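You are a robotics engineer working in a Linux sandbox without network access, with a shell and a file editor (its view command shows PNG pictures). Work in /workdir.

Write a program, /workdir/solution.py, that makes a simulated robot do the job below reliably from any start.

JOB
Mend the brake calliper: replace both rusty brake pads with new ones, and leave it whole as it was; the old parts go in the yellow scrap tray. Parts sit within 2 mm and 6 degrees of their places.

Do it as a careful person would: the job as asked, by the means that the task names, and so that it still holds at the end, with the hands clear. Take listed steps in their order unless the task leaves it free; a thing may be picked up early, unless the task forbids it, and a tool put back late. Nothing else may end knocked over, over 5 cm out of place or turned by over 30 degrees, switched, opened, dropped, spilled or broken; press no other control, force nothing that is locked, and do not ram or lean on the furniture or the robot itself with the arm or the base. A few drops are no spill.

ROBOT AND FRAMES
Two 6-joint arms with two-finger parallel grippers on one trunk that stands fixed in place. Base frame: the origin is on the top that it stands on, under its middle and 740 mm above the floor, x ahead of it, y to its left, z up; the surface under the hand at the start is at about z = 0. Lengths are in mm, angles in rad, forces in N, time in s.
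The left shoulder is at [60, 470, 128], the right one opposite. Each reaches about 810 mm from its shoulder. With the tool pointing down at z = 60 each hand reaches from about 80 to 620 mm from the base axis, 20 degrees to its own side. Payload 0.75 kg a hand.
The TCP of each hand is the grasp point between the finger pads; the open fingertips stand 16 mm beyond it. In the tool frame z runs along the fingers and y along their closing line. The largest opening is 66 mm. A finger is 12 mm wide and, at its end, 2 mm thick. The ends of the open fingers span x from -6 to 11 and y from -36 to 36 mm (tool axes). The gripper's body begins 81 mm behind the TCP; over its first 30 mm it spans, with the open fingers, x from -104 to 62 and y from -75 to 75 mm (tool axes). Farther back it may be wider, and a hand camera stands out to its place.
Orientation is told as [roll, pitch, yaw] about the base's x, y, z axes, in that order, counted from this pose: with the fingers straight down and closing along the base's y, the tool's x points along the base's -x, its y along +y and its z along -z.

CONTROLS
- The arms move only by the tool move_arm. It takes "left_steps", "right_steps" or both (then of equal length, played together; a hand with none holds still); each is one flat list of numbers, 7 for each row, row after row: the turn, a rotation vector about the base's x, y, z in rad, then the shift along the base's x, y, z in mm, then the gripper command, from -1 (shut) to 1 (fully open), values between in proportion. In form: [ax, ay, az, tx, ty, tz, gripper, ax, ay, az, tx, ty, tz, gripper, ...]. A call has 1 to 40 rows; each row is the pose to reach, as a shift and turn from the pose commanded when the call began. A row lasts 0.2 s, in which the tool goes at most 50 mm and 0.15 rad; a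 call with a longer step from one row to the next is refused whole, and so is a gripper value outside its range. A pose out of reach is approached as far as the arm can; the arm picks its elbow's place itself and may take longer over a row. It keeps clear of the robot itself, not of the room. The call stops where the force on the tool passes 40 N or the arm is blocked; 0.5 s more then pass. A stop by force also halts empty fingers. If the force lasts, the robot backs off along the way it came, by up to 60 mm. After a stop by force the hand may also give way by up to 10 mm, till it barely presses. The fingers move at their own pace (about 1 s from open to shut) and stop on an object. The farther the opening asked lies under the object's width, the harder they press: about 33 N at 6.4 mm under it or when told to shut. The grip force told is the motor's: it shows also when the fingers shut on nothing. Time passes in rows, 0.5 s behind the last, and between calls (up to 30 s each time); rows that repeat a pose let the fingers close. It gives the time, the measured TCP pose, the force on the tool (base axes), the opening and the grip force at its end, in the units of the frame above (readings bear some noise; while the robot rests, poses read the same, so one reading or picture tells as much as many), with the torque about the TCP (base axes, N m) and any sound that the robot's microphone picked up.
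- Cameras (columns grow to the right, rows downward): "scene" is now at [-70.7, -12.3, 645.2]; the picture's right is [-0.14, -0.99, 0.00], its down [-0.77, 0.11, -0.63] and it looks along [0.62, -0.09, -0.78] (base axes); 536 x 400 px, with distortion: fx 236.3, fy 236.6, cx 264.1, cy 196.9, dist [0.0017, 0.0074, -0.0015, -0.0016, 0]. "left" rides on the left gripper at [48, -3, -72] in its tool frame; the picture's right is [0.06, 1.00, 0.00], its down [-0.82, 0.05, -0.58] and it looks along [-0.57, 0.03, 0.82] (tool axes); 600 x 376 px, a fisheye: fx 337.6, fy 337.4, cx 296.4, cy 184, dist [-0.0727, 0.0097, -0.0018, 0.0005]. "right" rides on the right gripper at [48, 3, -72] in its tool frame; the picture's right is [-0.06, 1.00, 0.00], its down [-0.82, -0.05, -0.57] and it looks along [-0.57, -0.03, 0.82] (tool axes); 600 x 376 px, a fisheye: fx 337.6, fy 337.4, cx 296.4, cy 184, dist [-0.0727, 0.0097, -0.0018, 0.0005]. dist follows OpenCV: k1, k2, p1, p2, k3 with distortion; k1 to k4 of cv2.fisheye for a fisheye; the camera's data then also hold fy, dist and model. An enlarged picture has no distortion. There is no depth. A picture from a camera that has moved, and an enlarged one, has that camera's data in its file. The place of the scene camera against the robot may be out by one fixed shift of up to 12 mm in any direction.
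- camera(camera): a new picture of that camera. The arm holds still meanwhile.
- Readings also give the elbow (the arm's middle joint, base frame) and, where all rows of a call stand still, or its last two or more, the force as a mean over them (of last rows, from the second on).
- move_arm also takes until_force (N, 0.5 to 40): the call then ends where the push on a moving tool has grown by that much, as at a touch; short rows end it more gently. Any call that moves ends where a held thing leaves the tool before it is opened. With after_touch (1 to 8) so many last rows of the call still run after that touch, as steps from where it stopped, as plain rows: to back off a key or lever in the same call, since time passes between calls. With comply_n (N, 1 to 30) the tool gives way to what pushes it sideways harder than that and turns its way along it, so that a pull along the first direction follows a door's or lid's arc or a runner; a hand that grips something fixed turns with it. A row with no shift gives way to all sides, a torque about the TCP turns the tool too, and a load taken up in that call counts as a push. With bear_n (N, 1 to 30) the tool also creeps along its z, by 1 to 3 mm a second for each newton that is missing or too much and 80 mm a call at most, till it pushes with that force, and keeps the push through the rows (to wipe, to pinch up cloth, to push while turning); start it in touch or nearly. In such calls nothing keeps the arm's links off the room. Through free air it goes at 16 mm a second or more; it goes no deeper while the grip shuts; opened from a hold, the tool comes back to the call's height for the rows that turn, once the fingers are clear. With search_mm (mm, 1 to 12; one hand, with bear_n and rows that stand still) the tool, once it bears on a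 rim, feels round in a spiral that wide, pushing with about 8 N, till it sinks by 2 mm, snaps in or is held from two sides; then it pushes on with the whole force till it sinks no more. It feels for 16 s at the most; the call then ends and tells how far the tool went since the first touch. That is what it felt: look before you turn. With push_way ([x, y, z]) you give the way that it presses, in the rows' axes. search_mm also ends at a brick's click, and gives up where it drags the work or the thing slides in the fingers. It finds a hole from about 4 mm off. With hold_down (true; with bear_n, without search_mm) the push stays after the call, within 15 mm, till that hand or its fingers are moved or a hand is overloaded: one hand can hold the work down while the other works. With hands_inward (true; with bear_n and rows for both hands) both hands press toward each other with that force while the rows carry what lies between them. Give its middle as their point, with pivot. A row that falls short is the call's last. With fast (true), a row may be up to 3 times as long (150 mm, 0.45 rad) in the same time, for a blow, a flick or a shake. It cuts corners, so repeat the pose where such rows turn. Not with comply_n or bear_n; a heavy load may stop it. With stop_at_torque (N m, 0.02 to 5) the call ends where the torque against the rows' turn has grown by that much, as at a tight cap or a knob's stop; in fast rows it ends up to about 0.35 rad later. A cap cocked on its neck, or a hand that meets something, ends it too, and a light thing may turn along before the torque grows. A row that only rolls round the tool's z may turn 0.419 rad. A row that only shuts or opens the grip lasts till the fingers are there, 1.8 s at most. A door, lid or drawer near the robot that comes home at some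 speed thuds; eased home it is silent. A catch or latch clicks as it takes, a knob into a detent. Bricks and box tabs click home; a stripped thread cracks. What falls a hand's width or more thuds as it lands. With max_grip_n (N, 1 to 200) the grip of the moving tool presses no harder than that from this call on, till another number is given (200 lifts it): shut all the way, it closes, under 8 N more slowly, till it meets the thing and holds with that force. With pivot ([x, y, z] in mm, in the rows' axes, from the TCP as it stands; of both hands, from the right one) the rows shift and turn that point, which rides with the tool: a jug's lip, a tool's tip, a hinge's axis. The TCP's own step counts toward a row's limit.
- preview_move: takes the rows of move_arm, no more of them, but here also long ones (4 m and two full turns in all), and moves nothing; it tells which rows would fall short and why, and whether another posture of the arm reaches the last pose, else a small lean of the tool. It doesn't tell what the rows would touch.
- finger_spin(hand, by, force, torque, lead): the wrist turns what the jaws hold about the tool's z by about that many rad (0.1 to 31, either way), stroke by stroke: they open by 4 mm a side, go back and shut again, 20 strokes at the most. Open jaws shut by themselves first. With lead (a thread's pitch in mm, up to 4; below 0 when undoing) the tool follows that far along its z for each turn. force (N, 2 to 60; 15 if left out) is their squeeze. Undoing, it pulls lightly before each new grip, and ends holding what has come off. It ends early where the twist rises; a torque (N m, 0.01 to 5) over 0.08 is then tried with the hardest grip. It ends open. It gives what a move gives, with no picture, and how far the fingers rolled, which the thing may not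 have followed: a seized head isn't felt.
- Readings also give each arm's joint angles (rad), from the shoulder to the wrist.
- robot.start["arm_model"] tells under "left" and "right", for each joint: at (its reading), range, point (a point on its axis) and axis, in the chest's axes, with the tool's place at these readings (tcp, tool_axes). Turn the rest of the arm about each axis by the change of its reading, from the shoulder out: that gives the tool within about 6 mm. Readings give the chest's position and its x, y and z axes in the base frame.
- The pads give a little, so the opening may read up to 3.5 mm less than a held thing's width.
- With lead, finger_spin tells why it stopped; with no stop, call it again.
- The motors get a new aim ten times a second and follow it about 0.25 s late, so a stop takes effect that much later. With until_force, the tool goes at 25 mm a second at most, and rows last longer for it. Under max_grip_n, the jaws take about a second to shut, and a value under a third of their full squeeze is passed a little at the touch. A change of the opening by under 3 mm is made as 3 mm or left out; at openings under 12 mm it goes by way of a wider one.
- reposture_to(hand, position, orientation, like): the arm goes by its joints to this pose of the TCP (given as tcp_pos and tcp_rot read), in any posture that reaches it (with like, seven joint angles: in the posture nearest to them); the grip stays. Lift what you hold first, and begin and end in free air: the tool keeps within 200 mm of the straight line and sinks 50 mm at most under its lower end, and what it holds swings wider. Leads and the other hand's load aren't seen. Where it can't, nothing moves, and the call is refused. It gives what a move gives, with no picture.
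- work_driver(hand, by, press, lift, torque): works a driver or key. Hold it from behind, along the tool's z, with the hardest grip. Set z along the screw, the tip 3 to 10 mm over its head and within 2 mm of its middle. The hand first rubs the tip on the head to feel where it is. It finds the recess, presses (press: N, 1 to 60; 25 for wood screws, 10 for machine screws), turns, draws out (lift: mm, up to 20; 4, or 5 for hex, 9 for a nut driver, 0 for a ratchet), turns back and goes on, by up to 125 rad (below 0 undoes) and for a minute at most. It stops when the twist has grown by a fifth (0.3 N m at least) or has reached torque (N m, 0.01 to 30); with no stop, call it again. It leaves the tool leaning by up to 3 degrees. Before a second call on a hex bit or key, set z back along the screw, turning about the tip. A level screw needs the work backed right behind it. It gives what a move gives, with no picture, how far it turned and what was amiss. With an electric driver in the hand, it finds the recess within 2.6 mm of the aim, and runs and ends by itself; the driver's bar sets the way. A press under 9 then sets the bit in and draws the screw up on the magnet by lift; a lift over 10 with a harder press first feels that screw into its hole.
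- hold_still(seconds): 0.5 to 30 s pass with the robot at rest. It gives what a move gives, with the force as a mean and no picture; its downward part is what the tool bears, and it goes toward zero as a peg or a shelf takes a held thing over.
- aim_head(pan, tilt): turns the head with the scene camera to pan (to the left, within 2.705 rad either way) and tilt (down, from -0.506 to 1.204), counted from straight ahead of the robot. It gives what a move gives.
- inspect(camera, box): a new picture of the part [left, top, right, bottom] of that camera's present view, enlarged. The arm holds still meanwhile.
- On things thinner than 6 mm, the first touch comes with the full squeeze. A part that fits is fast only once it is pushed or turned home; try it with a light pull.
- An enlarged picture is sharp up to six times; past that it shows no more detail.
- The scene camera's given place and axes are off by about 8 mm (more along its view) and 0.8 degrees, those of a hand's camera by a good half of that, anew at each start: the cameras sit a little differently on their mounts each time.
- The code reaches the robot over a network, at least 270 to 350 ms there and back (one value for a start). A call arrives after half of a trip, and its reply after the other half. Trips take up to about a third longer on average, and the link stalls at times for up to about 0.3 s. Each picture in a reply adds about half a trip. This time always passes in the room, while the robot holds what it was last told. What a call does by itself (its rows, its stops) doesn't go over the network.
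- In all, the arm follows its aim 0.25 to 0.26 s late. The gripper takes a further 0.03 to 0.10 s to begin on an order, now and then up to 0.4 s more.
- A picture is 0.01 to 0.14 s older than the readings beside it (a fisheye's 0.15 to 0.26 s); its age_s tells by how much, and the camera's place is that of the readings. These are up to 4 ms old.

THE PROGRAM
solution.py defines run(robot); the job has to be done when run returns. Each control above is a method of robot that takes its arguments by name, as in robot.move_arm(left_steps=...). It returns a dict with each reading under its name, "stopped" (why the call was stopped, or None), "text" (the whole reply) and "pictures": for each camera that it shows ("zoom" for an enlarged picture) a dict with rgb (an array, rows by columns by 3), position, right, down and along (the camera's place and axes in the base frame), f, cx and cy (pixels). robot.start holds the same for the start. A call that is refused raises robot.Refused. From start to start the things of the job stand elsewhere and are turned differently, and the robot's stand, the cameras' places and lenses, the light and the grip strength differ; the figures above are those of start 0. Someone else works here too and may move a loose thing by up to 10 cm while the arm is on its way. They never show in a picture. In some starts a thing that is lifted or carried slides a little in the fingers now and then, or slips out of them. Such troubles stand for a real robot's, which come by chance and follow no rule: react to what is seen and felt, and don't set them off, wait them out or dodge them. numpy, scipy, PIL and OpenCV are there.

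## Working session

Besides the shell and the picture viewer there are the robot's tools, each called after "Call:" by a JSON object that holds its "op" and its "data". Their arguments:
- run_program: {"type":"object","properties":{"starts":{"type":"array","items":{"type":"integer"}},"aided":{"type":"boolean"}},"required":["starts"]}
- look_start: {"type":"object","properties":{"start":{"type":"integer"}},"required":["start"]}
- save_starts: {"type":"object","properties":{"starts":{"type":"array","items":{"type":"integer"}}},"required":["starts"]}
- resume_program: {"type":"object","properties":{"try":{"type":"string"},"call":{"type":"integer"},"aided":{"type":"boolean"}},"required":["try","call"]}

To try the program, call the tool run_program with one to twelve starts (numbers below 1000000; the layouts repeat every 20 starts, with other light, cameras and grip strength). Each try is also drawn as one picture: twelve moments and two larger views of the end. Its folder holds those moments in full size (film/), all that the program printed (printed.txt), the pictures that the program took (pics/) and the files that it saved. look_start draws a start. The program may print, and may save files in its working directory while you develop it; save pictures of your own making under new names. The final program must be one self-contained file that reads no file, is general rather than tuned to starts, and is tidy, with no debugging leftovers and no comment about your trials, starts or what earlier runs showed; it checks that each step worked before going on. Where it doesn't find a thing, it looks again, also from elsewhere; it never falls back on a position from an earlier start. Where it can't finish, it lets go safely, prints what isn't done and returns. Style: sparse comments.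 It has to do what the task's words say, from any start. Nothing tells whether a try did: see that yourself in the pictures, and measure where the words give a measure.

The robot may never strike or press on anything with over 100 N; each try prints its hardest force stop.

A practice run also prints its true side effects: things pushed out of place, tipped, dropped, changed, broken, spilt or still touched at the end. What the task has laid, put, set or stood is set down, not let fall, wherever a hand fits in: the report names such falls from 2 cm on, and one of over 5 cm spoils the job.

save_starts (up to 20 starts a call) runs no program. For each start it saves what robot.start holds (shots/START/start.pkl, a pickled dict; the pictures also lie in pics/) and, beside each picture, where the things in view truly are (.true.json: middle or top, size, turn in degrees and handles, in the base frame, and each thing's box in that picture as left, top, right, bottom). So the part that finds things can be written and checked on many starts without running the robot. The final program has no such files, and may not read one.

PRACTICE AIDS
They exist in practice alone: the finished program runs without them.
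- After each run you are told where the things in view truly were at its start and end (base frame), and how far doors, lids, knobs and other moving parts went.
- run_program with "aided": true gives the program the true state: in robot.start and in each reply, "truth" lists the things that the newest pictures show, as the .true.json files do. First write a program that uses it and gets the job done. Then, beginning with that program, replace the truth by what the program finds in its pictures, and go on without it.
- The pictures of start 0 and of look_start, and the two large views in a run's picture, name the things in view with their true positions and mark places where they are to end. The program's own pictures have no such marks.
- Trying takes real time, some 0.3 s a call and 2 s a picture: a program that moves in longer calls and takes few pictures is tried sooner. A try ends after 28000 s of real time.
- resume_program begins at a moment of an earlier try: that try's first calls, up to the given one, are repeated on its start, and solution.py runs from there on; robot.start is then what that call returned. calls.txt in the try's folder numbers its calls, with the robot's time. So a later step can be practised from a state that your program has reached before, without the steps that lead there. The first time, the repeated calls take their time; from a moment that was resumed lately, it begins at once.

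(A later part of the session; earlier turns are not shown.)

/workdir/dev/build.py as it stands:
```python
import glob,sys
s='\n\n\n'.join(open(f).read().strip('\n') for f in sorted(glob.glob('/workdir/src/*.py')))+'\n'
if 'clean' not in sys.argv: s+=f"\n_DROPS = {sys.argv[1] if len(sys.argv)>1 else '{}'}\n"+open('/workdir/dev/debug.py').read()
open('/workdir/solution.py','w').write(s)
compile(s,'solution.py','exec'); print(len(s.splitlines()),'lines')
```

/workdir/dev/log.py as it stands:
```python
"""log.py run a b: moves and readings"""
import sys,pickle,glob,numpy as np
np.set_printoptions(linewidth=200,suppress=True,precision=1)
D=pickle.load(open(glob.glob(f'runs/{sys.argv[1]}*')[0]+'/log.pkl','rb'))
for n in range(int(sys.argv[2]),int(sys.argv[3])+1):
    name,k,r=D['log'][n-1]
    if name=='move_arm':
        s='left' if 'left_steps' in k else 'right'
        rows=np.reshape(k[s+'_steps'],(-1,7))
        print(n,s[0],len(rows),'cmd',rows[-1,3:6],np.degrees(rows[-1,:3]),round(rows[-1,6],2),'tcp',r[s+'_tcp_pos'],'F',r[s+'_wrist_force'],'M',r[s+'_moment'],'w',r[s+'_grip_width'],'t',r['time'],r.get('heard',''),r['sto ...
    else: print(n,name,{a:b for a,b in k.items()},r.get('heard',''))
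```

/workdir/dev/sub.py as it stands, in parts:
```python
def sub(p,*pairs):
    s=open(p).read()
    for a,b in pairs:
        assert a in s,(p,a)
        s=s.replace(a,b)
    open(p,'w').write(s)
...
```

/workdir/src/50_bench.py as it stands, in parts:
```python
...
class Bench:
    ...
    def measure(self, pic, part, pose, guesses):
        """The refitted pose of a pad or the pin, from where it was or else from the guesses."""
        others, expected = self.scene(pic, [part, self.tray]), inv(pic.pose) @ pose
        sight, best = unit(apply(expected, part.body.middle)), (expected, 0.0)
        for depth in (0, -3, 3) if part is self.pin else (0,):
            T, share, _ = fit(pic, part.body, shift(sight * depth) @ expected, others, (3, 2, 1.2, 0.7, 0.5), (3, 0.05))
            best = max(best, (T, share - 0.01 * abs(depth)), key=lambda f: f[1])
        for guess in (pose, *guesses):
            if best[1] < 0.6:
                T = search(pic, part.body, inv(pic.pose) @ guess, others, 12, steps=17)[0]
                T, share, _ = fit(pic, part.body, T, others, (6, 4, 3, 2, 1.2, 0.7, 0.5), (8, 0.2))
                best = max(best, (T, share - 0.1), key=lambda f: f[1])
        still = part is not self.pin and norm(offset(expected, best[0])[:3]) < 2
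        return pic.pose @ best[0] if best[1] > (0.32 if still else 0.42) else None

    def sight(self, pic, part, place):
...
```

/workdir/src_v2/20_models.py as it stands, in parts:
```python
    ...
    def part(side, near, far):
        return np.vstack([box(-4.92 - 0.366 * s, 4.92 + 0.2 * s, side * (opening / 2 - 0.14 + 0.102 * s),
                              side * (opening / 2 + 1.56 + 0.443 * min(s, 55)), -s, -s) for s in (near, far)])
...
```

```bash
cd /workdir && cat src/40_arm.py && cat dev/brief.sh && bash dev/brief.sh 038_start183 "rusty" | head -80
```

```text
# ---------------------------------------------------------------- arms

TIP = shift(3.5, 0, 16)
DOWN = frame(np.diag([-1.0, 1, -1]))
DEAD_BAND = np.array([4.5, 8.5, 6.8, 0.7, 0.7, 3.5]) / 1000
STIFFNESS = np.array([65, 200, 270, 80, 100, 12]) * 1000.0  # N mm / rad


class Trouble(Exception):
    pass


class Blocked(Trouble):
    pass


class Lost(Trouble):
    def __init__(self, thing):
        super().__init__(f'the {thing.name} is not where it was')
        self.thing = thing


def upright(lean=0.0):
    """Fingers down and closing along x, the hand leaning towards its camera on the -y side."""
    return turn(X * lean) @ turn(Z * np.pi / 2) @ DOWN


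class Head:
    """The head camera; `at` is the error of its place, as learnt from the hands' pictures."""

    def __init__(self, robot):
        self.robot, self.lens, self.at = robot, Picture(robot.start['pictures']['scene']), np.eye(4)
        self.tint = self.lens.tint()

    def look(self, points=None):
        points = points if points is None else apply(inv(self.at @ self.lens.pose), points)
        pic = shoot(self.robot, 'scene', self.lens, self.tint, points)
        pic.pose = self.at @ pic.pose
        return pic


class Arm:
    """Poses are those of the fingertips, corrected by the joint offsets learnt from the pictures."""

    def __init__(self, robot, side):
        self.robot, self.side, start = robot, side, robot.start
        model = start['arm_model'][side]
        chest = frame(np.transpose(start['chest axes']), start['chest position'])
        self.joints = [k for k, axis in enumerate(model['axis']) if np.any(axis)]
        self.zero, self.limits, points, axes = (np.array(model[key], float)[self.joints]
                                                for key in ('at', 'range', 'point', 'axis'))
        self.points, self.axes = apply(chest, points), unit(axes @ chest[:3, :3].T)
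        self.tool = chest @ frame(Rotation.from_matrix(np.transpose(model['tool_axes'])).as_matrix(), model['tcp'])
        self.bias, self.lag, self.strain, self.grip = np.zeros(6), np.zeros(6), np.zeros(6), 1.0
        self.read(start)
        self.lens = Picture(start['pictures'][side])
        self.tint = self.lens.tint()
        self.stated_mount = self.mount = inv(self.forward(self.q)[0]) @ self.lens.pose
        self.outward = 1 if side == 'left' else -1
        self.calibrate(self.lens)

    def forward(self, q):
        T, axes, points = np.eye(4), [], []
        for axis, point, R in zip(self.axes, self.points,
                                  Rotation.from_rotvec(self.axes * (q - self.zero)[:, None]).as_matrix()):
            axes.append(T[:3, :3] @ axis)
            points.append(apply(T, point))
            T = T @ frame(R, point - R @ point)
        T = T @ self.tool @ TIP
        return T, np.c_[np.cross(axes, T[:3, 3] - points), axes].T

    def solve(self, goal, q):
        for _ in range(60):
            T, J = self.forward(q)
            step = np.linalg.lstsq(J, offset(T, goal), rcond=None)[0]
            q = q + step * min(1, 0.3 / max(np.abs(step).max(), 1e-9))
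            if np.abs(step).max() < 1e-6:
                return q
        return None

    def posture(self, goal, margin=0.08):
        """Joint angles for a pose, or None if it is out of easy reach."""
        wrist = apply(goal, [0, 0, -216]) - self.points[1]
        waist = np.arctan2(wrist[1], wrist[0])
        roll = (waist - heading(goal @ DOWN) + np.pi) % (2 * np.pi) - np.pi
        q = self.solve(goal, np.array([-self.outward * waist, 0.3, 1.2, 0, 1.6, -self.outward * roll]))
        if q is None or q[2] < 0.4 or abs(q[3]) > 1.5 or q[4] < 0.35:
            return None
        return q if np.all((q > self.limits[:, 0] + margin) & (q < self.limits[:, 1] - margin)) else None

    def reaches(self, goal):
        """True if the pose can be reached, with some lean to spare either way."""
        return all(self.posture(goal @ turn(Y * error)) is not None for error in (-0.07, 0.07))

    def read(self, reply):
        def value(name):
            return reply[f'{self.side}_{name}']
        tcp = frame(Rotation.from_euler('xyz', value('tcp_rot')).as_matrix(), value('tcp_pos')) @ DOWN
        rough = np.array(value('joint angles'))[self.joints]
        fine = self.solve(tcp @ TIP, rough)
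        self.q = rough if fine is None else fine
        self.opening, self.force = value('grip_width'), np.array(value('wrist_force'))
        self.heard = str(reply.get('heard', ''))

    @property
    def pose(self):
        return self.forward(self.q + self.bias)[0]

    def send(self, poses, lags, learn):
        origin = self.forward(self.q + self.lag)[0] @ inv(TIP)
        rows = [np.r_[np.roll(offset(origin, self.forward(q + lag)[0] @ inv(TIP)), 3), self.grip]
                for q, lag in zip(poses, lags)]
        reply = self.robot.move_arm(**{self.side + '_steps': np.ravel(rows).tolist()})
        self.read(reply)
        if reply['stopped']:
            self.lag, self.strain = np.zeros(6), np.zeros(6)
            raise Trouble(reply['stopped'])
        self.lag = lags[-1] + poses[-1] - self.q
        self.lag += learn * (np.clip(self.lag, -DEAD_BAND, DEAD_BAND) - self.lag)

    def move(self, *goals, speed=30, eager=1.0, push=None):
        """Straight lines through the goals. Each joint's command leads by its friction and its share of the push."""
        here, q, lag, poses, lags = self.pose, self.q, self.lag, [], []
        slack = np.clip(lag - self.strain, -DEAD_BAND, DEAD_BAND)
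        strain = np.zeros(6) if push is None else push @ self.forward(q)[1][:3] / STIFFNESS
        for goal in goals:
            d = offset(here, goal)
            count = int(max(norm(d[:3]) / speed, norm(d[3:]) / 0.09, np.abs(slack + strain - lag).max() / 0.025)) + 1
            for k in range(1, count + 1):
                ahead = self.solve(nudge(here, d * k / count), q + self.bias)
                if ahead is None:
                    raise Trouble(f'the {self.side} hand cannot reach {goal[:3, 3].round()}')
                step, q = ahead - self.bias - q, ahead - self.bias
                slack = slack + (np.sign(step) * DEAD_BAND - slack) * eager * np.minimum(np.abs(step) / 0.002, 1)
                lag = lag + np.clip(slack + strain - lag, -0.04, 0.04)
                poses.append(q)
                lags.append(lag)
            here = goal
        self.strain = strain
        # A miss in free air is sag, and is made up for from then on; after a short move it is partly scatter.
        learn = 0 if push is not None else 1 if np.abs(q - self.q).max() > 0.15 else 0.6
        for k in range(0, len(poses), 40):
            self.send(poses[k:k + 40], lags[k:k + 40], learn)

    def settle(self, goal, within=0.8, point=(0, 0, 0), speed=30):
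        """Move until `point` of the hand is within so many mm of where the goal puts it."""
        for attempt in range(12):
            error = norm(apply(goal, point) - apply(self.pose, point))
            if error < within * (1 + attempt / 12) and norm(offset(self.pose, goal)[3:]) < within / 50:
                return
            if attempt and (self.force[2] > 14 or norm(self.force) > 27):
                raise Blocked(f'the {self.side} hand met something')
            self.move(goal, speed=speed, eager=max(1 - 0.2 * attempt, 0.4))

    def press(self, goal, way, limit, slipping=None, step=5, until=None):
        """Advance along a line to goal(), pushing harder while held back. Returns the distance that is left."""
        def left():
            return (goal()[:3, 3] - self.pose[:3, 3]) @ way

        force, before, trim, ceiling = 0.0, left(), np.zeros(3), limit + 6
        for _ in range(40):
            if before < 0.5 or force > limit or self.force @ way < -32 or self.force[2] > ceiling:
                break
            aim = shift(way * (step - before)) @ goal()
            self.move(shift(trim) @ aim, speed=1.7, push=way * force)
            miss = (aim - self.pose)[:3, 3]
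            trim = np.clip(trim + 0.4 * (miss - way * (miss @ way)), -2.5, 2.5)
            if until and until in self.heard or slipping and force > 7 and slipping():
                break
            force, before = max(force + 0.8 * (step - before + left()), 0), left()
            if before < 4:
                limit = min(limit, force + 5)
        self.move(self.pose, push=np.zeros(3))
        return left()

    def open(self, width):
        self.grip = min(width / 33 - 1, 1)
        self.read(self.robot.move_arm(**{self.side + '_steps': ([0.0] * 6 + [self.grip]) * 2}))

    def camera(self, bias):
        return self.forward(self.q + bias)[0] @ self.mount

    def wait(self):
        command = self.q + self.lag
        self.read(self.robot.hold_still(seconds=1))
        self.lag = command - self.q

    def look(self, points=None):
        points = points if points is None else apply(inv(self.camera(self.bias)), points)
        for _ in range(3):
            pic = shoot(self.robot, self.side, self.lens, self.tint, points)
            pic.aim = inv(self.forward(self.q)[0] @ self.stated_mount) @ pic.pose
            if norm(pic.aim[:3, 3]) < 2.5:
                break
            self.wait()  # The hand has crept on since its last reading.
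        pic.pose = self.camera(self.bias) @ pic.aim
        return pic

    def calibrate(self, pic):
        """Find the camera's true place on the hand from its view of the fingertips; True once two views agree."""
        tips, stated = finger_model(self.opening, BLACK), inv(self.stated_mount @ pic.aim)
        fits = []
        for scale in np.linspace(0.85, 1.35, 11):
            T = shift(apply(stated, tips.middle) * (scale - 1)) @ stated
            T = search(pic, tips, T, reach=14)[0]
            T = frame(stated[:3, :3], apply(T, tips.middle) - stated[:3, :3] @ tips.middle)
            fits.append(fit(pic, tips, T, (), (4, 2.5, 1.5, 0.8, 0.5), (10, 0.004), guess=stated))
        T, share, _ = max(fits, key=lambda f: f[1])
        if share < 0.64:
            return False
        before, self.mount = self.mount, inv(pic.aim @ T)
        return norm(offset(before, self.mount)[:3]) < 2.5


# brief.sh RUN [from-pattern]: steps and troubles
f=$(ls -d runs/$1*|head -1)/log.txt
awk -v p="${2:-.}" '$0~p{f=1} f' $f | grep -E "^==|make_out|TROUBLE|stray|STOPPED|forced${3:+|$3}" | sed -E 's/(new pad|pad pin|rusty pad) ([0-9.]+ )*([0-9.]+) at/\3/; s/ +/ /g' | cut -c1-150
!! forced drop rusty pad 96 49
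 TROUBLE 96 the held thing left the tool 
== recover 96
== scrap 100
 102 make_out left rusty pad [147.2 -64.8 0. ] True [148.5 -59.8 44.3] [ -7.4 -0.8 179.7] calliper [0.82, 0.83]
== lay 123
 137 make_out left rusty pad [127.7 190.3 0. ] True [127.5 201.7 13. ] [ 0.3 -125.7 127.8] scrap tray [0.88, 0.88]
== scrap 137
!! forced drop rusty pad 163 49
 TROUBLE 163 the held thing left the tool 
== recover 163
== scrap 167
 169 make_out left rusty pad [149.9 -75.9 0. ] True [151.9 -76.6 69.5] [-25.8 -7.8 11.9] None [0.61, 0.64]
== pick_up 169
 stray grasp 20 [144.3 -58. 101.2] [ 7.7 -17. -177.7] room 3.1
== lay 211
 TROUBLE 213 the rusty pad is not where it was 0.49 0.30 0.08 0.15 0.06 0.27 0.05 0.21 0.03 0.20 0.04 0.07
== recover 213
== scrap 216
== lay 218
 TROUBLE 220 the rusty pad is not where it was 0.51 0.33 0.33 0.30 0.10 0.32 0.10 0.21 0.08 0.21 0.02 0.10
== recover 220
== scrap 223
== lay 225
 TROUBLE 227 the rusty pad is not where it was 0.51 0.32 0.09 0.30 0.06 0.22 0.06 0.21 0.04 0.21 0.03 0.09
== recover 227
== scrap 230
== lay 232
 TROUBLE 234 the rusty pad is not where it was 0.50 0.31 0.09 0.32 0.06 0.20 0.06 0.21 0.03 0.21 0.01 0.09
== recover 234
== scrap 237
== lay 239
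 TROUBLE 241 the rusty pad is not where it was 0.51 0.32 0.08 0.32 0.06 0.22 0.08 0.21 0.05 0.21 0.03 0.08
== recover 241
== scrap 244
== lay 246
 257 make_out left rusty pad [126.5 90.3 0. ] True [127. 89.3 13.8] [-91.4 -2.2 1.8] scrap tray [0.85, 0.86]
== fit_pad 257
!! forced drop new pad 282 52
 TROUBLE 282 the held thing left the tool 
== recover 282
== fit_pad 286
 290 make_out right new pad [ 235.2 -277.4 0. ] True [ 239.4 -250.6 22.1] [ 18. -125.2 106.1] None [0.82, 0.82]
 290 make_out right new pad [ 198.9 -234.1 0. ] True [ 239.4 -250.6 22.1] [ 18. -125.2 106.1] None [0.82, 0.82]
== pick_up 290
 stray grasp 28 [ 258.7 -265.1 6.8] [-13.3 -25.7 83.1] room 8.5
== lay 319
 332 make_out right new pad [ 147.8 -188. 0. ] True [ 176.2 -183. 12.8] [-71.8 -66.7 63.4] None [0.85, 0.85]
== pick_up 332
 stray grasp 20 [ 135.5 -178.8 6.1] [ 10.3 -8.9 -95.5] room 11.4
!! forced drop new pad 360 35
 TROUBLE 360 the held thing left the tool 
== recover 360
== fit_pad 364
 366 make_out right new pad [ 151.4 -179.9 0. ] True [ 181.6 -179.9 13.5] [-70.1 -69.7 66.1] None [0.81, 0.82]
== pick_up 366
 stray grasp 20 [ 140.6 -178.5 6.7] [ 10.6 -8.4 -91.6] room 12.2
== straighten 393
 STOPPED 396 move_arm stopped in row 7 (right hand): the held thing left the tool; the commanded pose is now the measured one
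 TROUBLE 396 stopped in row 7 (right hand): the held thing left the tool; the commanded pose is now the measured one 
== recover 396
== fit_pad 400
 402 make_out right new pad [ 150.1 -130. 0. ] True [ 148.7 -100.5 17.7] [ -0.1 127.7 -125.7] None [0.88, 0.88]
== pick_up 402
 stray grasp 20 [ 149.1 -141.4 11.3] [12. -0.5 0.7] room 7.9
== straighten 427
== fit_pad 465
== fit_pin 513
== withdraw 576
```

```bash
cd /workdir && cat src/30_vision.py src/20_models.py
```

```text
# ---------------------------------------------------------------- vision

def features(rgb, blur=1.0):
    x = np.log(cv2.GaussianBlur(rgb.astype(np.float32), (0, 0), blur) + 10)
    return np.dstack([x[..., 0] - x[..., 1], x[..., 1] - x[..., 2], x.mean(2)])


def likeness(F, colour):
    c = COLOURS[colour]
    return np.exp(-0.5 * np.sum(((F - c[..., :3]) / c[..., 3:]) ** 2, -1))


def sample(image, uv):
    uv = uv.astype(np.float32)
    return cv2.remap(image, uv[..., 0], uv[..., 1], cv2.INTER_LINEAR, borderMode=cv2.BORDER_REPLICATE)


class Picture:
    def __init__(self, data, tint=0.0):
        self.data, self.rgb = data, np.asarray(data['rgb'])
        self.size = np.array(self.rgb.shape[1::-1])
        self.focal = np.array([data['f'], data.get('fy', data['f'])])
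        self.centre = np.array([data['cx'], data['cy']])
        axes = np.array([data['right'], data['down'], data['along']]).T
        self.pose = frame(Rotation.from_matrix(axes).as_matrix(), data['position'])
        self.features = features(self.rgb) - np.float32(tint)
        self.aim, self.maps = np.eye(4), {}

    def map(self, colour):
        if colour not in self.maps:
            self.maps[colour] = np.sqrt(likeness(self.features, colour))
        return self.maps[colour]

    def tint(self):
        """The camera's colour cast, judged by the green bench."""
        bench = self.features[likeness(self.features, GREEN) > 0.3]
        return np.r_[np.median(bench[:, :2], 0) - COLOURS[GREEN, :2], 0] if len(bench) > 2000 else np.zeros(3)

    def project(self, P):
        xy = P[..., :2] / np.maximum(P[..., 2:], 1e-3)
        r = np.maximum(norm(xy, axis=-1, keepdims=True), 1e-9)
        if self.data.get('model') == 'fisheye':
            xy = xy / r * np.arctan(r) * np.polyval(np.r_[self.data['dist'][::-1], 1], np.arctan(r) ** 2)
        elif 'dist' in self.data:
            k1, k2, p1, p2, k3 = self.data['dist']
            xy = xy * (np.polyval([k3, k2, k1, 1], r * r) + 2 * (xy @ [p2, p1])[..., None]) + r * r * [p2, p1]
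        return self.centre + self.focal * xy

    def rays(self, uv):
        uv = np.asarray(uv, float)
        xy = (uv - self.centre) / self.focal
        for _ in range(25 if 'dist' in self.data else 0):
            miss = (uv - self.project(np.insert(xy, 2, 1, -1))) / self.focal
            grow = 1 + 0.5 * np.sum(xy * xy, -1, keepdims=True) if self.data.get('model') == 'fisheye' else 1
            xy = xy + miss * grow
        return unit(np.insert(xy, 2, 1, -1))

    def inside(self, uv, margin=3):
        return np.all((uv > margin) & (uv < self.size - 1 - margin), -1)


def shoot(robot, camera, lens, tint, points):
    """A camera's whole view, or an enlarged picture of points given in its frame."""
    if points is None:
        return Picture(robot.camera(camera=camera)['pictures'][camera], tint)
    uv = lens.project(points)
    half = np.clip(np.ptp(uv, axis=0).max() / 2, 0.17 * lens.focal[0], lens.size[1] / 2)
    middle = np.clip((uv.min(0) + uv.max(0)) / 2, half, lens.size - half)
    reply = robot.inspect(camera=camera, box=[int(v) for v in (*(middle - half), *(middle + half))])
    return Picture(reply['pictures']['zoom'], tint)


def cast(scene, rays):
    """Distance, colour and normal of what each ray meets in a list of (body, pose in the camera's frame)."""
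    far, colours, normals = np.full(len(rays), 1e4), np.zeros(len(rays), int), np.zeros((len(rays), 3))
    for body, T in scene:
        R = T[:3, :3]
        t, c, n = body.cast(-R.T @ T[:3, 3], rays @ R)
        k = t < far
        far[k], colours[k], normals[k] = t[k], c[k], n[k] @ R.T
    return far, colours, normals


def outline(body, T, others, count=700, gap=0.25):
    """Points on the body's visible edges, with the way across each and the colours on its two sides."""
    E = body.edges
    front1, front2 = (np.sum(E[:, k:k + 3] * (inv(T)[:3, 3] - E[:, :3]), 1) > 0 for k in (6, 9))
    E = E[(front1 != front2) | (front1 & (np.sum(E[:, 6:9] * E[:, 9:], 1) < 0.8))]
    span = E[:, 3:6] - E[:, :3]
    ends = np.cumsum(norm(span, axis=1))
    at = np.arange(0.2, ends[-1], max(0.5, ends[-1] / count / 2))
    k = np.searchsorted(ends, at)
    along = unit(span[k])
    P = E[k, 3:6] - along * (ends[k] - at)[:, None]
    Q = apply(T, P)
    across = unit(np.cross(Q, along @ T[:3, :3].T))
    scene = [(body, T), *others]
    (t1, c1, n1), (t2, c2, n2) = (cast(scene, unit(Q + s * gap * across)) for s in (-1, 1))
    distance = norm(Q, axis=1)
    seen = (np.maximum(t1, t2) > distance - 1) & (np.abs(np.minimum(t1, t2) - distance) < 4) & (Q[:, 2] > 20)
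    crease = (np.abs(t1 - t2) > 4) | (np.sum(n1 * n2, 1) < 0.8)
    seen &= ((c1 != c2) | crease & (c1 != YELLOW)) & (c1 != MASK) & (c2 != MASK)
    return P[seen], along[seen], (across @ T[:3, :3])[seen], np.c_[c1, c2][seen]


def match_edges(pic, T, edges, reach):
    """For each model point, the likeliest picture edge within `reach` mm."""
    uv = pic.project(apply(T, edges[0]))
    P, along, across, colours = (e[pic.inside(uv)] for e in edges)
    if len(P) < 12:
        return None
    uv = pic.project(apply(T, P))
    tangent = unit(pic.project(apply(T, P + 0.1 * along)) - uv)
    step = (pic.project(apply(T, P + 0.1 * across)) - uv) * 10
    normal = tangent[:, ::-1] * [-1, 1]
    scale = np.median(np.abs(np.sum(step * normal, 1)))
    normal *= np.sign(np.sum(step * normal, 1))[:, None]
    pixels = max(reach * scale, 2.0)
    pitch = max(0.5, pixels / 20)
    side = int(np.ceil(2.5 / pitch))
    s = np.arange(-int(pixels / pitch) - side, int(pixels / pitch) + side + 1) * pitch
    line = uv[:, None] + s[:, None] * normal[:, None]
    image = cv2.GaussianBlur(np.sqrt(pic.rgb / np.float32(255)), (0, 0), max(0.8, pitch))
    profile = sum(sample(image, line + k * tangent[:, None]) for k in (-1.5, 0, 1.5)) / 3
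    slope = norm(np.gradient(profile, axis=1), axis=2) / min(pitch, 1)
    F = sample(pic.features, line)
    own1, own2 = likeness(F, colours[:, :1]), likeness(F, colours[:, 1:])
    fit1 = np.where(colours[:, :1] == OTHER, 1 - 0.8 * own2, own1)[:, :-2 * side]
    fit2 = np.where(colours[:, 1:] == OTHER, 1 - 0.8 * own1, own2)[:, 2 * side:]
    before, here, after = (slope[:, side + k:len(s) - side + k] for k in (-1, 0, 1))
    s = s[side:-side]
    quality = ((here >= before) & (here > after)) * np.clip(here / 0.04 - 0.15, 0, 1)
    quality = quality * np.sqrt(np.minimum(2 * fit1 + 0.02, 1) * np.minimum(2 * fit2 + 0.02, 1))
    best = np.arange(len(P)), (quality * (1 + 4 * np.minimum(here, 0.1)) * np.exp(-(s / pixels) ** 2)).argmax(1)
    bend = np.minimum(before - 2 * here + after, -1e-6)[best]
    found = s[best[1]] + pitch * np.clip(0.5 * (before - after)[best] / bend, -0.5, 0.5)
    return P, uv + found[:, None] * normal, normal, quality[best], pixels


def fit(pic, body, T, others=(), reaches=(4, 2.5, 1.5, 0.8, 0.5), spread=(20, 0.2), guess=None):
    """Refine a pose in the camera's frame. Also returns the share of edges found and the pose's covariance."""
    centred = shift(body.middle)
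    guess = (T if guess is None else guess) @ centred
    prior = np.repeat(spread, 6 // len(spread)) ** -2.0
    for reach in reaches:
        matched = match_edges(pic, T, outline(body, T, others), reach)
        if matched is None:
            return T, 0.0, np.diag(1 / prior)
        P, target, normal, quality, pixels = matched
        C, P = T @ centred, P - body.middle

        def miss(pose):
            return np.sum((pic.project(apply(pose, P)) - target) * normal, 1)

        for k in range(6):
            r = miss(C)
            J = np.array([(miss(C @ nudge(np.eye(4), d)) - r) / d.sum() for d in np.diag([1e-3] * 3 + [1e-5] * 3)]).T
            width = max(pixels * 0.6 * 0.75 ** k, 0.6)
            w = quality / (1 + (r / width) ** 2) ** 2 / (2 * width) ** 2
            drift = offset(np.eye(4), inv(guess) @ C)
            covariance = inv(J.T @ (J * w[:, None]) + np.diag(prior))
            C = C @ nudge(np.eye(4), -covariance @ (J.T @ (w * r) + prior * drift))
        T = C @ inv(centred)
        share = np.mean((np.abs(miss(C)) < 0.5 * pixels) & (quality > 0.25))
    return T, share, covariance


def search(pic, body, T, others=(), reach=20, grid=48, steps=33):
    """Slide the model across the picture, by up to `reach` mm, to where its colours agree best."""
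    def lattice(margin):
        ends = uv.min(0) - margin, uv.max(0) + margin
        return np.stack(np.meshgrid(*np.linspace(*np.clip(ends, -0.15 * pic.size, 1.15 * pic.size), grid).T), -1)

    uv, middle = pic.project(apply(T, body.corners)), apply(T, body.middle)
    border, pixels = 0.1 * np.ptp(uv, axis=0).max(), reach * pic.focal[0] / norm(middle)
    points, window = lattice(border).reshape(-1, 2), lattice(border + pixels)
    far, colours, _ = cast([(body, T)], pic.rays(points))
    on = (colours != OTHER) & (colours != MASK)
    around = (cv2.dilate(on.reshape(grid, grid).astype(np.uint8), np.ones((7, 7))).ravel() > 0) & (far > 1e3)
    if on.sum() < 10 or middle[2] < 20 or np.any(window[-1, -1] < window[0, 0] + 5):
        return T, -1.0
    free = (cast(others, pic.rays(window.reshape(-1, 2)))[0] > np.median(far[on])).reshape(grid, grid)
    free = np.float32(free & pic.inside(window, 0))
    steps = np.linspace(-pixels, pixels, steps)
    shifts = np.stack(np.meshgrid(steps, steps), -1).reshape(-1, 2)

    def agreement(colour, k):
        if not k.any():
            return 0
        at = shifts[:, None] + points[k]
        seen = sample(free, (at - window[0, 0]) / (window[1, 1] - window[0, 0]))
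        return np.mean(seen * (sample(pic.map(colour), at) - 0.35), 1)

    weights = {colour: np.sqrt(np.sum(colours == colour)) for colour in np.unique(colours[on])}
    score = sum(w * (agreement(c, colours == c) - 0.7 * agreement(c, around)) for c, w in weights.items())
    score = score / sum(weights.values()) - 0.02 * np.sum((shifts / pixels) ** 2, 1)
    start = np.clip(pic.project(middle), 0, pic.size)
    a, b = pic.rays([start, start + shifts[score.argmax()]])
    return turn(np.cross(a, b)) @ T, score.max()


def on_level(pic, directions, height):
    """Where rays of the camera meet a level plane."""
    d = directions @ pic.pose[:3, :3].T
    return pic.pose[:3, 3] + d * (height - pic.pose[2, 3]) / np.minimum(d[..., 2:], -1e-3)


def search_level(pic, body, pose, turns, others=(), reach=20):
    """The best (score, pose) among poses turned about the vertical and shifted along the bench."""
    middle, found = apply(pose, body.middle), []
    for angle in turns:
        turned = shift(middle) @ turn(Z * angle) @ shift(-middle) @ pose
        T, score = search(pic, body, inv(pic.pose) @ turned, others, reach, grid=32, steps=15)
        found.append((score, shift(on_level(pic, apply(T, body.middle), middle[2]) - middle) @ turned))
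    return max(found, key=lambda f: f[0])


def blobs(pic, body, colour, others):
    """Poses that stand the body on each place within the arms' range that shows its main colour."""
    size = np.ptp(body.corners, axis=0).max() * pic.focal[0] / pic.pose[2, 3]
    like = cv2.GaussianBlur(pic.map(colour), (0, 0), size / 5)
    peaks = (like == cv2.dilate(like, np.ones((int(size / 2) + 1,) * 2))) & (like > 0.1)
    rays = pic.rays(np.argwhere(peaks)[np.argsort(-like[peaks]), ::-1])
    P = on_level(pic, rays, body.middle[2])
    wanted = (P[:, 0] > -60) & (P[:, 0] < 560) & (np.abs(P[:, 1]) < 500) & (cast(others, rays)[0] > 5e3)
    return [shift(p - body.middle) for p in P[wanted][:8]]


def traces(pic, colour, scene, grid=150):
    """Places on the scene that show a colour out of place, the clearest first. The picture's colour maps are
    left showing only what the scene doesn't explain."""
    rays = pic.rays(np.stack(np.meshgrid(*np.linspace((0, 0), pic.size - 1, grid).T), -1).reshape(-1, 2))
    far, colours, _ = cast([*scene, (BENCH, inv(pic.pose))], rays)
    expected = cv2.resize(colours.reshape(grid, grid).astype(np.uint8), pic.size, interpolation=cv2.INTER_NEAREST)
    explained = np.zeros(expected.shape, np.float32)
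    for c in np.unique(expected):
        there = cv2.dilate(np.uint8(expected == c), np.ones((9, 9)))
        plain = pic.features[..., 2] < np.median(pic.features[expected == c, 2]) + (0.35 if c == IRON else 9)
        explained = np.maximum(explained, there * (1 if c == MASK else plain * np.minimum(1.5 * pic.map(c), 1)))
    for c in range(MASK):
        pic.maps[c] = np.minimum(2 * pic.map(c), 1) * (1 - explained)
    odd = cv2.resize(pic.map(colour), (grid, grid), interpolation=cv2.INTER_AREA)
    cell = np.median(far) / pic.focal[0] * pic.size[0] / grid
    odd = cv2.GaussianBlur(odd, (0, 0), 10 / cell) - cv2.GaussianBlur(odd, (0, 0), 40 / cell)
    peaks = np.flatnonzero((odd == cv2.dilate(odd, np.ones((int(50 / cell) + 1,) * 2))) & (odd > 0.03))
    peaks = peaks[np.argsort(-odd.ravel()[peaks])]
    return apply(pic.pose, rays[peaks] * (far[peaks, None] - 6))


def glint(pic, T):
    """How much brighter than both its surroundings the shaft of a pin at this pose is, along most of its length."""
    across = unit(np.cross(T[:3, 1], T[:3, 3]))
    P = apply(T, np.outer(np.arange(3, 42, 2), Y))[:, None] + np.outer([-5, -1.5, -0.75, 0, 0.75, 1.5, 5], across)
    light = sample(pic.features[..., 2], pic.project(P))
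    return np.clip(np.percentile(light[:, 1:-1].max(1) - light[:, [0, -1]].max(1), 35), -0.5, 0.5)

def calliper_model():
    """Origin under the middle of the base plate; the pin enters along +y."""
    housing = rounded(47.2, 26, 30, 64.3, 6.9)
    solids = [(box(-64, 64, -74.1, 74.1, 0.3, 7.6), IRON),
              (lathe(-18, 40, 2, [(69, 7), (74, 7)], 6), STEEL),
              (lathe(18, 42, 2, [(68, 4), (76, 4)], 12), IRON),
              (prism(mirrored([(1.7, 40), (1.7, 61.8), (0.7, 64.4)]), 0, -38.8, 38.8), STEEL)]
    hiding = [(lathe(-18, 40, 2, [(60, 8), (69, 8)]), MASK), (box(-44, 44, -20, 20, 38, 40), OTHER),
              (box(-25, 25, -18, 18, 7, 31), IRON)]
    for s in (-1, 1):
        side, end = housing.copy(), housing.copy()
        side[:, 1] = s * np.maximum(s * side[:, 1], 14.6)
        end[:, 0] = s * np.maximum(s * end[:, 0], 42)
        solids += [(side, GOLD), (end, GOLD),
                   (lathe(0, 81, 1, [(s * 13.4, 8.55), (s * 22.55, 8.55)]), GOLD),
                   (prism(mirrored([(12, 63), (8.5, 81)]), 1, s * 13.45, s * 22.5), GOLD),
                   (lathe(s * 18, 46, 1, [(20, 16.5), (47, 16.5), (50, 13.5)]), GOLD),
                   (lathe(s * 51.4, 47.2, 1, [(-4, 5.8), (-2, 7.8), (14.7, 7.8), (16.7, 5.8)]), GOLD)]
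        solids += [(lathe(s * 53, t * 63, 2, [(7.6, 4.1), (11, 4.1)], 6), STEEL) for t in (-1, 1)]
        hiding += [(prism([(s * 44, 36), (s * 44, 54), (s * 84, 40), (s * 84, 16), (s * 70, 16)], 1, -11, -4), IRON),
                   (lathe(s * 51.4, 47.2, 1, [(16, 7), (37, 7)], 12), IRON)]
    return Body(solids, hiding)


def pad_model(colour):
    """Origin in the middle of the back's lower edge; the lining faces +y and the ear points along z."""
    solids = [(prism(mirrored([(35.2, 0), (38, 3), (38, 25), (33, 29), (10, 31)]), 1, 0, 3.6), colour),
              (prism(mirrored([(10, 25), (10, 47), (6, 51)]), 1, 0, 3.6), colour)]
    solids += [(prism([(s * 0.8, 3.6), (s * 33.4, 3.6), (s * 31.6, 8.9), (s * 0.8, 8.9)], 2, 2.4, 26), LINING)
               for s in (-1, 1)]
    return Body(solids, [(lathe(0, 41, 1, [(-0.02, 3.75), (3.62, 3.75)], 12), OTHER)])


def fingers(opening, near, far, colour):
    """Tool axes, with the origin midway between the fingertips."""
    return [(np.vstack([box(-4.92 - 0.366 * s, 4.92 + 0.2 * s, side * (opening / 2 - 0.14 + 0.102 * s),
                            side * (opening / 2 + 1.56 + 0.443 * min(s, 55)), -s, -s) for s in (near, far)]), colour)
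            for side in (-1, 1)]


def finger_model(opening, colour):
    return Body(fingers(opening, 0, 30, colour), fingers(opening, 29, 70, colour))


def hand_model(opening=None):
    """The hand's body and, given an opening, its fingers; with a margin that grows away from the fingertips."""
    solids = [box(-108, 60, -75, 75, -130, -97), box(20, 72, -24, 24, -130, -78)]
    if opening:
        solids += [points for points, _ in fingers(opening, 0, 30, BLACK) + fingers(opening, 29, 70, BLACK)]
    return Body([(P - 0.08 * np.sign(P) * P[:, 2:] * (1, 1, 0), BLACK) for P in solids])


BENCH = Body([(box(-200, 700, -700, 700, -100, 0), GREEN)], [(lathe(0, 0, 2, [(0, 62), (400, 30)], 8), MASK)])
CALLIPER, OLD_PAD, NEW_PAD = calliper_model(), pad_model(RUST), pad_model(RED)
TRAY = Body([(np.vstack([lathe(x, y, 2, [(0, 7.5), (26, 9.8), (28, 9.8)], 16)
                         for x in (-54.7, 54.7) for y in (-75.1, 75.1)]), YELLOW)])
# The pin's origin is under its head, and it points along +y.
PIN = Body([(lathe(0, 0, 1, [(-16, 6.95), (0, 6.95)], 6, np.pi / 2), MIRROR),
            (lathe(0, 0, 1, [(0, 2.5), (43, 2.5), (47, 1)], 12), STEEL)])
STAND = Body([(box(-26, 26, -40, 40, 0.3, 6.4), WOOD)]
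             + [(box(-26, 26, y0, y1, 6.4, 19.7), WOOD) for y0, y1 in ((-40, -29.9), (-20.2, 20.2), (29.9, 40))])
REST = Body([(box(-20, 20, -26.1, 26.1, 1.6, 4.7), WOOD), (box(-20, 20, -23.7, -16, 4.7, 10.15), WOOD),
             (box(-20, 20, 12.45, 20, 4.7, 14), WOOD)])

EAR, HEAD, POINT = np.array([(0, 1.8, 41), (0, -10, 0), (0, 47, 0)])
# Where a part can be gripped, the proper place first: point, closing axis and width.
PAD_GRIPS = [(EAR, X, 20), ((22, 1.8, 15), Z, 28), ((-22, 1.8, 15), Z, 28)]
PIN_GRIPS = [(HEAD, X, 12), ((0, 12, 0), X, 5), ((0, 25, 0), X, 5)]
HALF_TURN = turn(Z * np.pi)
PIN_SEAT = shift(0, -22.5, 81)
PIN_ON_REST = shift(0, -12, 17.4)
PAD_SEATS = [T @ shift(0, -10.8, 40) @ turn(X * -0.02) for T in (np.eye(4), HALF_TURN)]
STAND_SLOTS = [T @ shift(0, -29.25, 6.3) @ turn(X * -0.05) for T in (np.eye(4), HALF_TURN)]
```

```bash
cd /workdir && cat dev/show.py | head -60; python3 dev/log.py 038_start183 200 222 | cut -c1-220
```

```text
"""show.py run cols scale call[,call...]  (suffix r = raw)"""
from S import *
def load(run):
    run=glob.glob(f'runs/{run}*')[0]; return pickle.load(open(run+'/log.pkl','rb'))
def B(d): b=Body.__new__(Body); b.__dict__.update(d); return b
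np.set_printoptions(legacy="1.25")
def getpic(D,n):
    p=dict(list(D['log'][n-1][2]['pictures'].values())[0]); p['rgb']=cv2.imdecode(p['rgb'],1)
    cam=D['log'][n-1][1]['camera']; return Picture(p,Picture(D['start']['pictures'][cam]).tint())
if __name__=='__main__':
    D=load(sys.argv[1]); ims=[]
    for a in sys.argv[4].split(','):
        n=int(a.rstrip('r')); pic=getpic(D,n); im=(255*(pic.rgb/255.)**0.8).astype(np.uint8)
        fs=[f for f in D['fits'] if f[0]==n]; best={}
        for f in fs:
            k=(f[1],id(f[2]),round(f[3][0,3]/12) if f[1]=='measure' else 0)
            if k not in best or f[5][1]>best[k][5][1]: best[k]=f
        if not a.endswith('r'):
          for k,f in enumerate(best.values()):
            T=f[5][0];P=outline(B(f[2]),T,[(B(o),U) for o,U in f[4]],600)[0]
            for u,v in pic.project(apply(T,P)): cv2.circle(im,(int(u*8),int(v*8)),6,[(0,255,255),(255,0,255),(0,255,0),(255,255,0)][k%4],-1,cv2.LINE_AA,3)
        s=float(sys.argv[3]); im=cv2.resize(im,None,fx=s,fy=s,interpolation=cv2.INTER_AREA); cv2.putText(im,a,(3,14),0,0.5,(255,255,255)); ims.append(im)
    tile(ims,int(sys.argv[2]))
200 l 2 cmd [0. 0. 0.] [0. 0. 0.] -1.0 tcp [148.4, -50.5, 107.7] F [-1.3, 6.1, 0.4] M [-0.07, -0.04, -0.04] w 19.6 t 311.8  
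201 inspect {'camera': 'left', 'box': [142, 0, 445, 302]} 
202 l 6 cmd [ 0.1 -0.  18.5] [-0.8 -0.2  0.1] -1.0 tcp [147.2, -49.8, 114.7] F [0.2, -0.3, -4.7] M [-0.06, -0.1, -0.01] w 19.6 t 317.1  
203 l 7 cmd [ 0.6 -1.  11.5] [-0.6 -0.1  0. ] -1.0 tcp [147.2, -51.1, 124.7] F [0.5, -0.4, -4.1] M [-0.03, 0.06, 0.0] w 19.6 t 319.4  
204 l 7 cmd [3.5 0.9 9.9] [ 0.  -0.   0.3] -1.0 tcp [147.7, -51.4, 136.8] F [-0.2, -3.5, -2.7] M [0.07, 0.06, -0.04] w 19.6 t 321.6  
205 l 7 cmd [1.7 1.1 6.3] [0.7 0.1 0.2] -1.0 tcp [150.3, -50.2, 144.6] F [-1.1, 3.0, -5.0] M [-0.07, -0.05, -0.08] w 19.6 t 323.9  
206 l 6 cmd [-4.9 -1.1 13.2] [-0.7 -0.1 -0.4] -1.0 tcp [150.3, -51.8, 156.9] F [0.5, 2.0, -4.9] M [-0.11, 0.0, -0.09] w 19.6 t 326.0  
207 l 7 cmd [-0.8  1.   9.6] [0.4 0.  0. ] -1.0 tcp [149.9, -50.8, 164.8] F [0.3, -0.2, -4.1] M [-0.04, -0.08, -0.09] w 19.6 t 328.4  
208 l 1 cmd [ 1.2 -0.4 -3.2] [0.1 0.2 0.2] -1.0 tcp [150.3, -52.9, 166.0] F [2.3, -10.6, 0.8] M [0.15, -0.05, -0.07] w 19.6 t 329.6  
209 inspect {'camera': 'left', 'box': [145, 13, 446, 314]} 
210 l 9 cmd [-19.4 247.3  -7.9] [12.9 -2.3  0.7] -1.0 tcp [127.2, 190.8, 174.6] F [-0.3, -5.2, 0.1] M [-0.06, 0.03, 0.1] w 19.6 t 334.8  
211 camera {'camera': 'left'} 
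212 l 6 cmd [ -3.3 -74.4 -64.5] [-18.6   0.2  -1.1] -1.0 tcp [127.9, 121.7, 113.5] F [0.3, -1.1, 2.5] M [0.15, -0.01, 0.07] w 19.6 t 337.4  
213 inspect {'camera': 'left', 'box': [122, 0, 498, 376]} 
214 hold_still {'seconds': 1} 
215 l 5 cmd [ 0.4  0.2 44.4] [-0.8 -0.2  0.4] -1.0 tcp [126.8, 124.9, 145.5] F [1.5, -0.2, -6.0] M [-0.09, 0.0, -0.03] w 19.6 t 343.5  
216 hold_still {'seconds': 1} 
217 l 5 cmd [ 2.8 71.  13.9] [19.5  0.   0.7] -1.0 tcp [126.4, 192.6, 162.7] F [-0.8, 0.3, -4.2] M [-0.05, 0.04, -0.06] w 19.6 t 347.2  
218 camera {'camera': 'left'} 
219 l 6 cmd [ -2.5 -73.7 -60.2] [-18.5   0.4  -0.5] -1.0 tcp [128.3, 118.6, 111.2] F [1.4, -0.3, 1.8] M [0.08, 0.13, 0.15] w 19.6 t 349.9  
220 inspect {'camera': 'left', 'box': [126, 0, 502, 376]} 
221 hold_still {'seconds': 1} 
222 l 6 cmd [ 1.  -2.3 50. ] [-1.4 -0.3  0.4] -1.0 tcp [127.7, 120.0, 148.9] F [1.4, 0.1, -5.8] M [-0.08, 0.04, -0.09] w 19.6 t 356.3  
```

```bash
cd /workdir && python3 dev/show.py 038_start183 3 0.6 201,209,213,220,213r,209r
```

```text
(no output)
```

View /tmp/m.png

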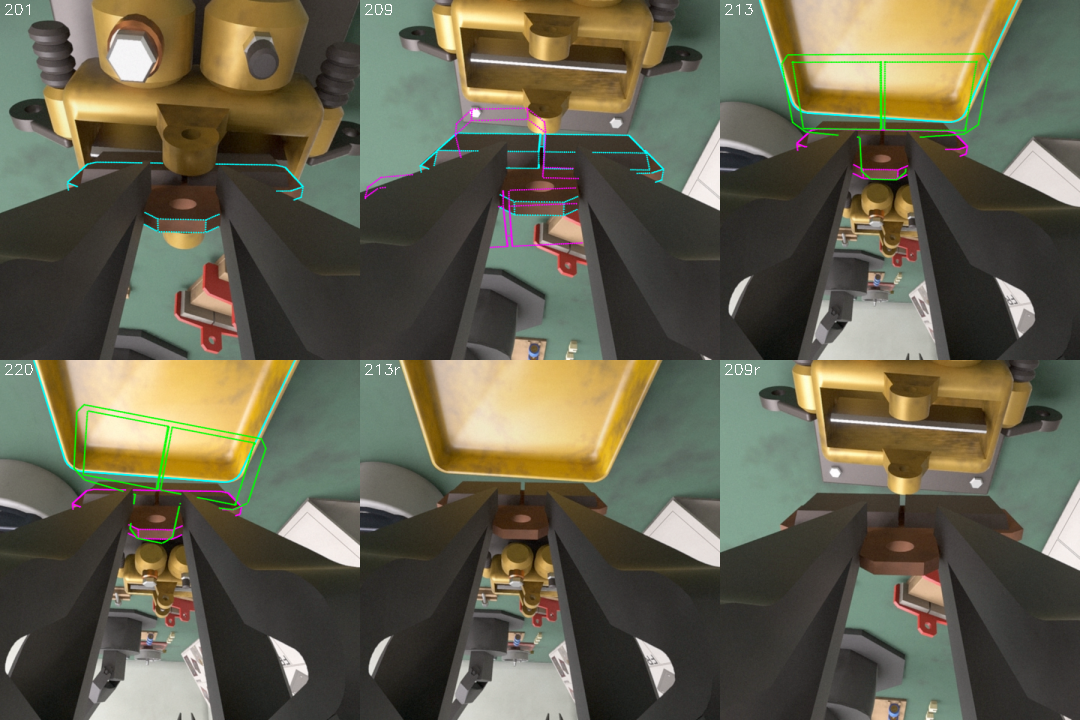

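```bash
cd /workdir && cp -r src src_v7 && python3 - <<'E'
import sys; sys.path.insert(0,'dev')
from sub import *
sub('src/50_bench.py',("""        return pic.pose @ best[0] if best[1] > (0.32 if still else 0.42) else None
""","""        least = 0.42 if not still else 0.22 if part.on in self.arms else 0.32
        return pic.pose @ best[0] if best[1] > least else None
"""))
E
python3 dev/build.py && tail -5 solution.py
```

```text
1611 lines
    cache = {}
    P = lambda b: cache.setdefault(id(b), plain(b))
    for n, k, r in _LOG:
        for p in r.get('pictures', {}).values(): p['rgb'] = cv2.imencode('.jpg', np.asarray(p['rgb']), [cv2.IMWRITE_JPEG_QUALITY, 97, cv2.IMWRITE_JPEG_SAMPLING_FACTOR, cv2.IMWRITE_JPEG_SAMPLING_FACTOR_444])[1]
    pickle.dump(dict(start=robot.start, log=_LOG, sights=[(n, w, pp, [(P(o), U) for o, U in oth]) for n, w, pp, oth in _SIGHTS], fits=[(n, w, P(b), T, [(P(o), U) for o, U in oth], out, pp) for n, w, b, T, oth, out, pp in _FITS]), open('log.pkl', 'wb'))
```

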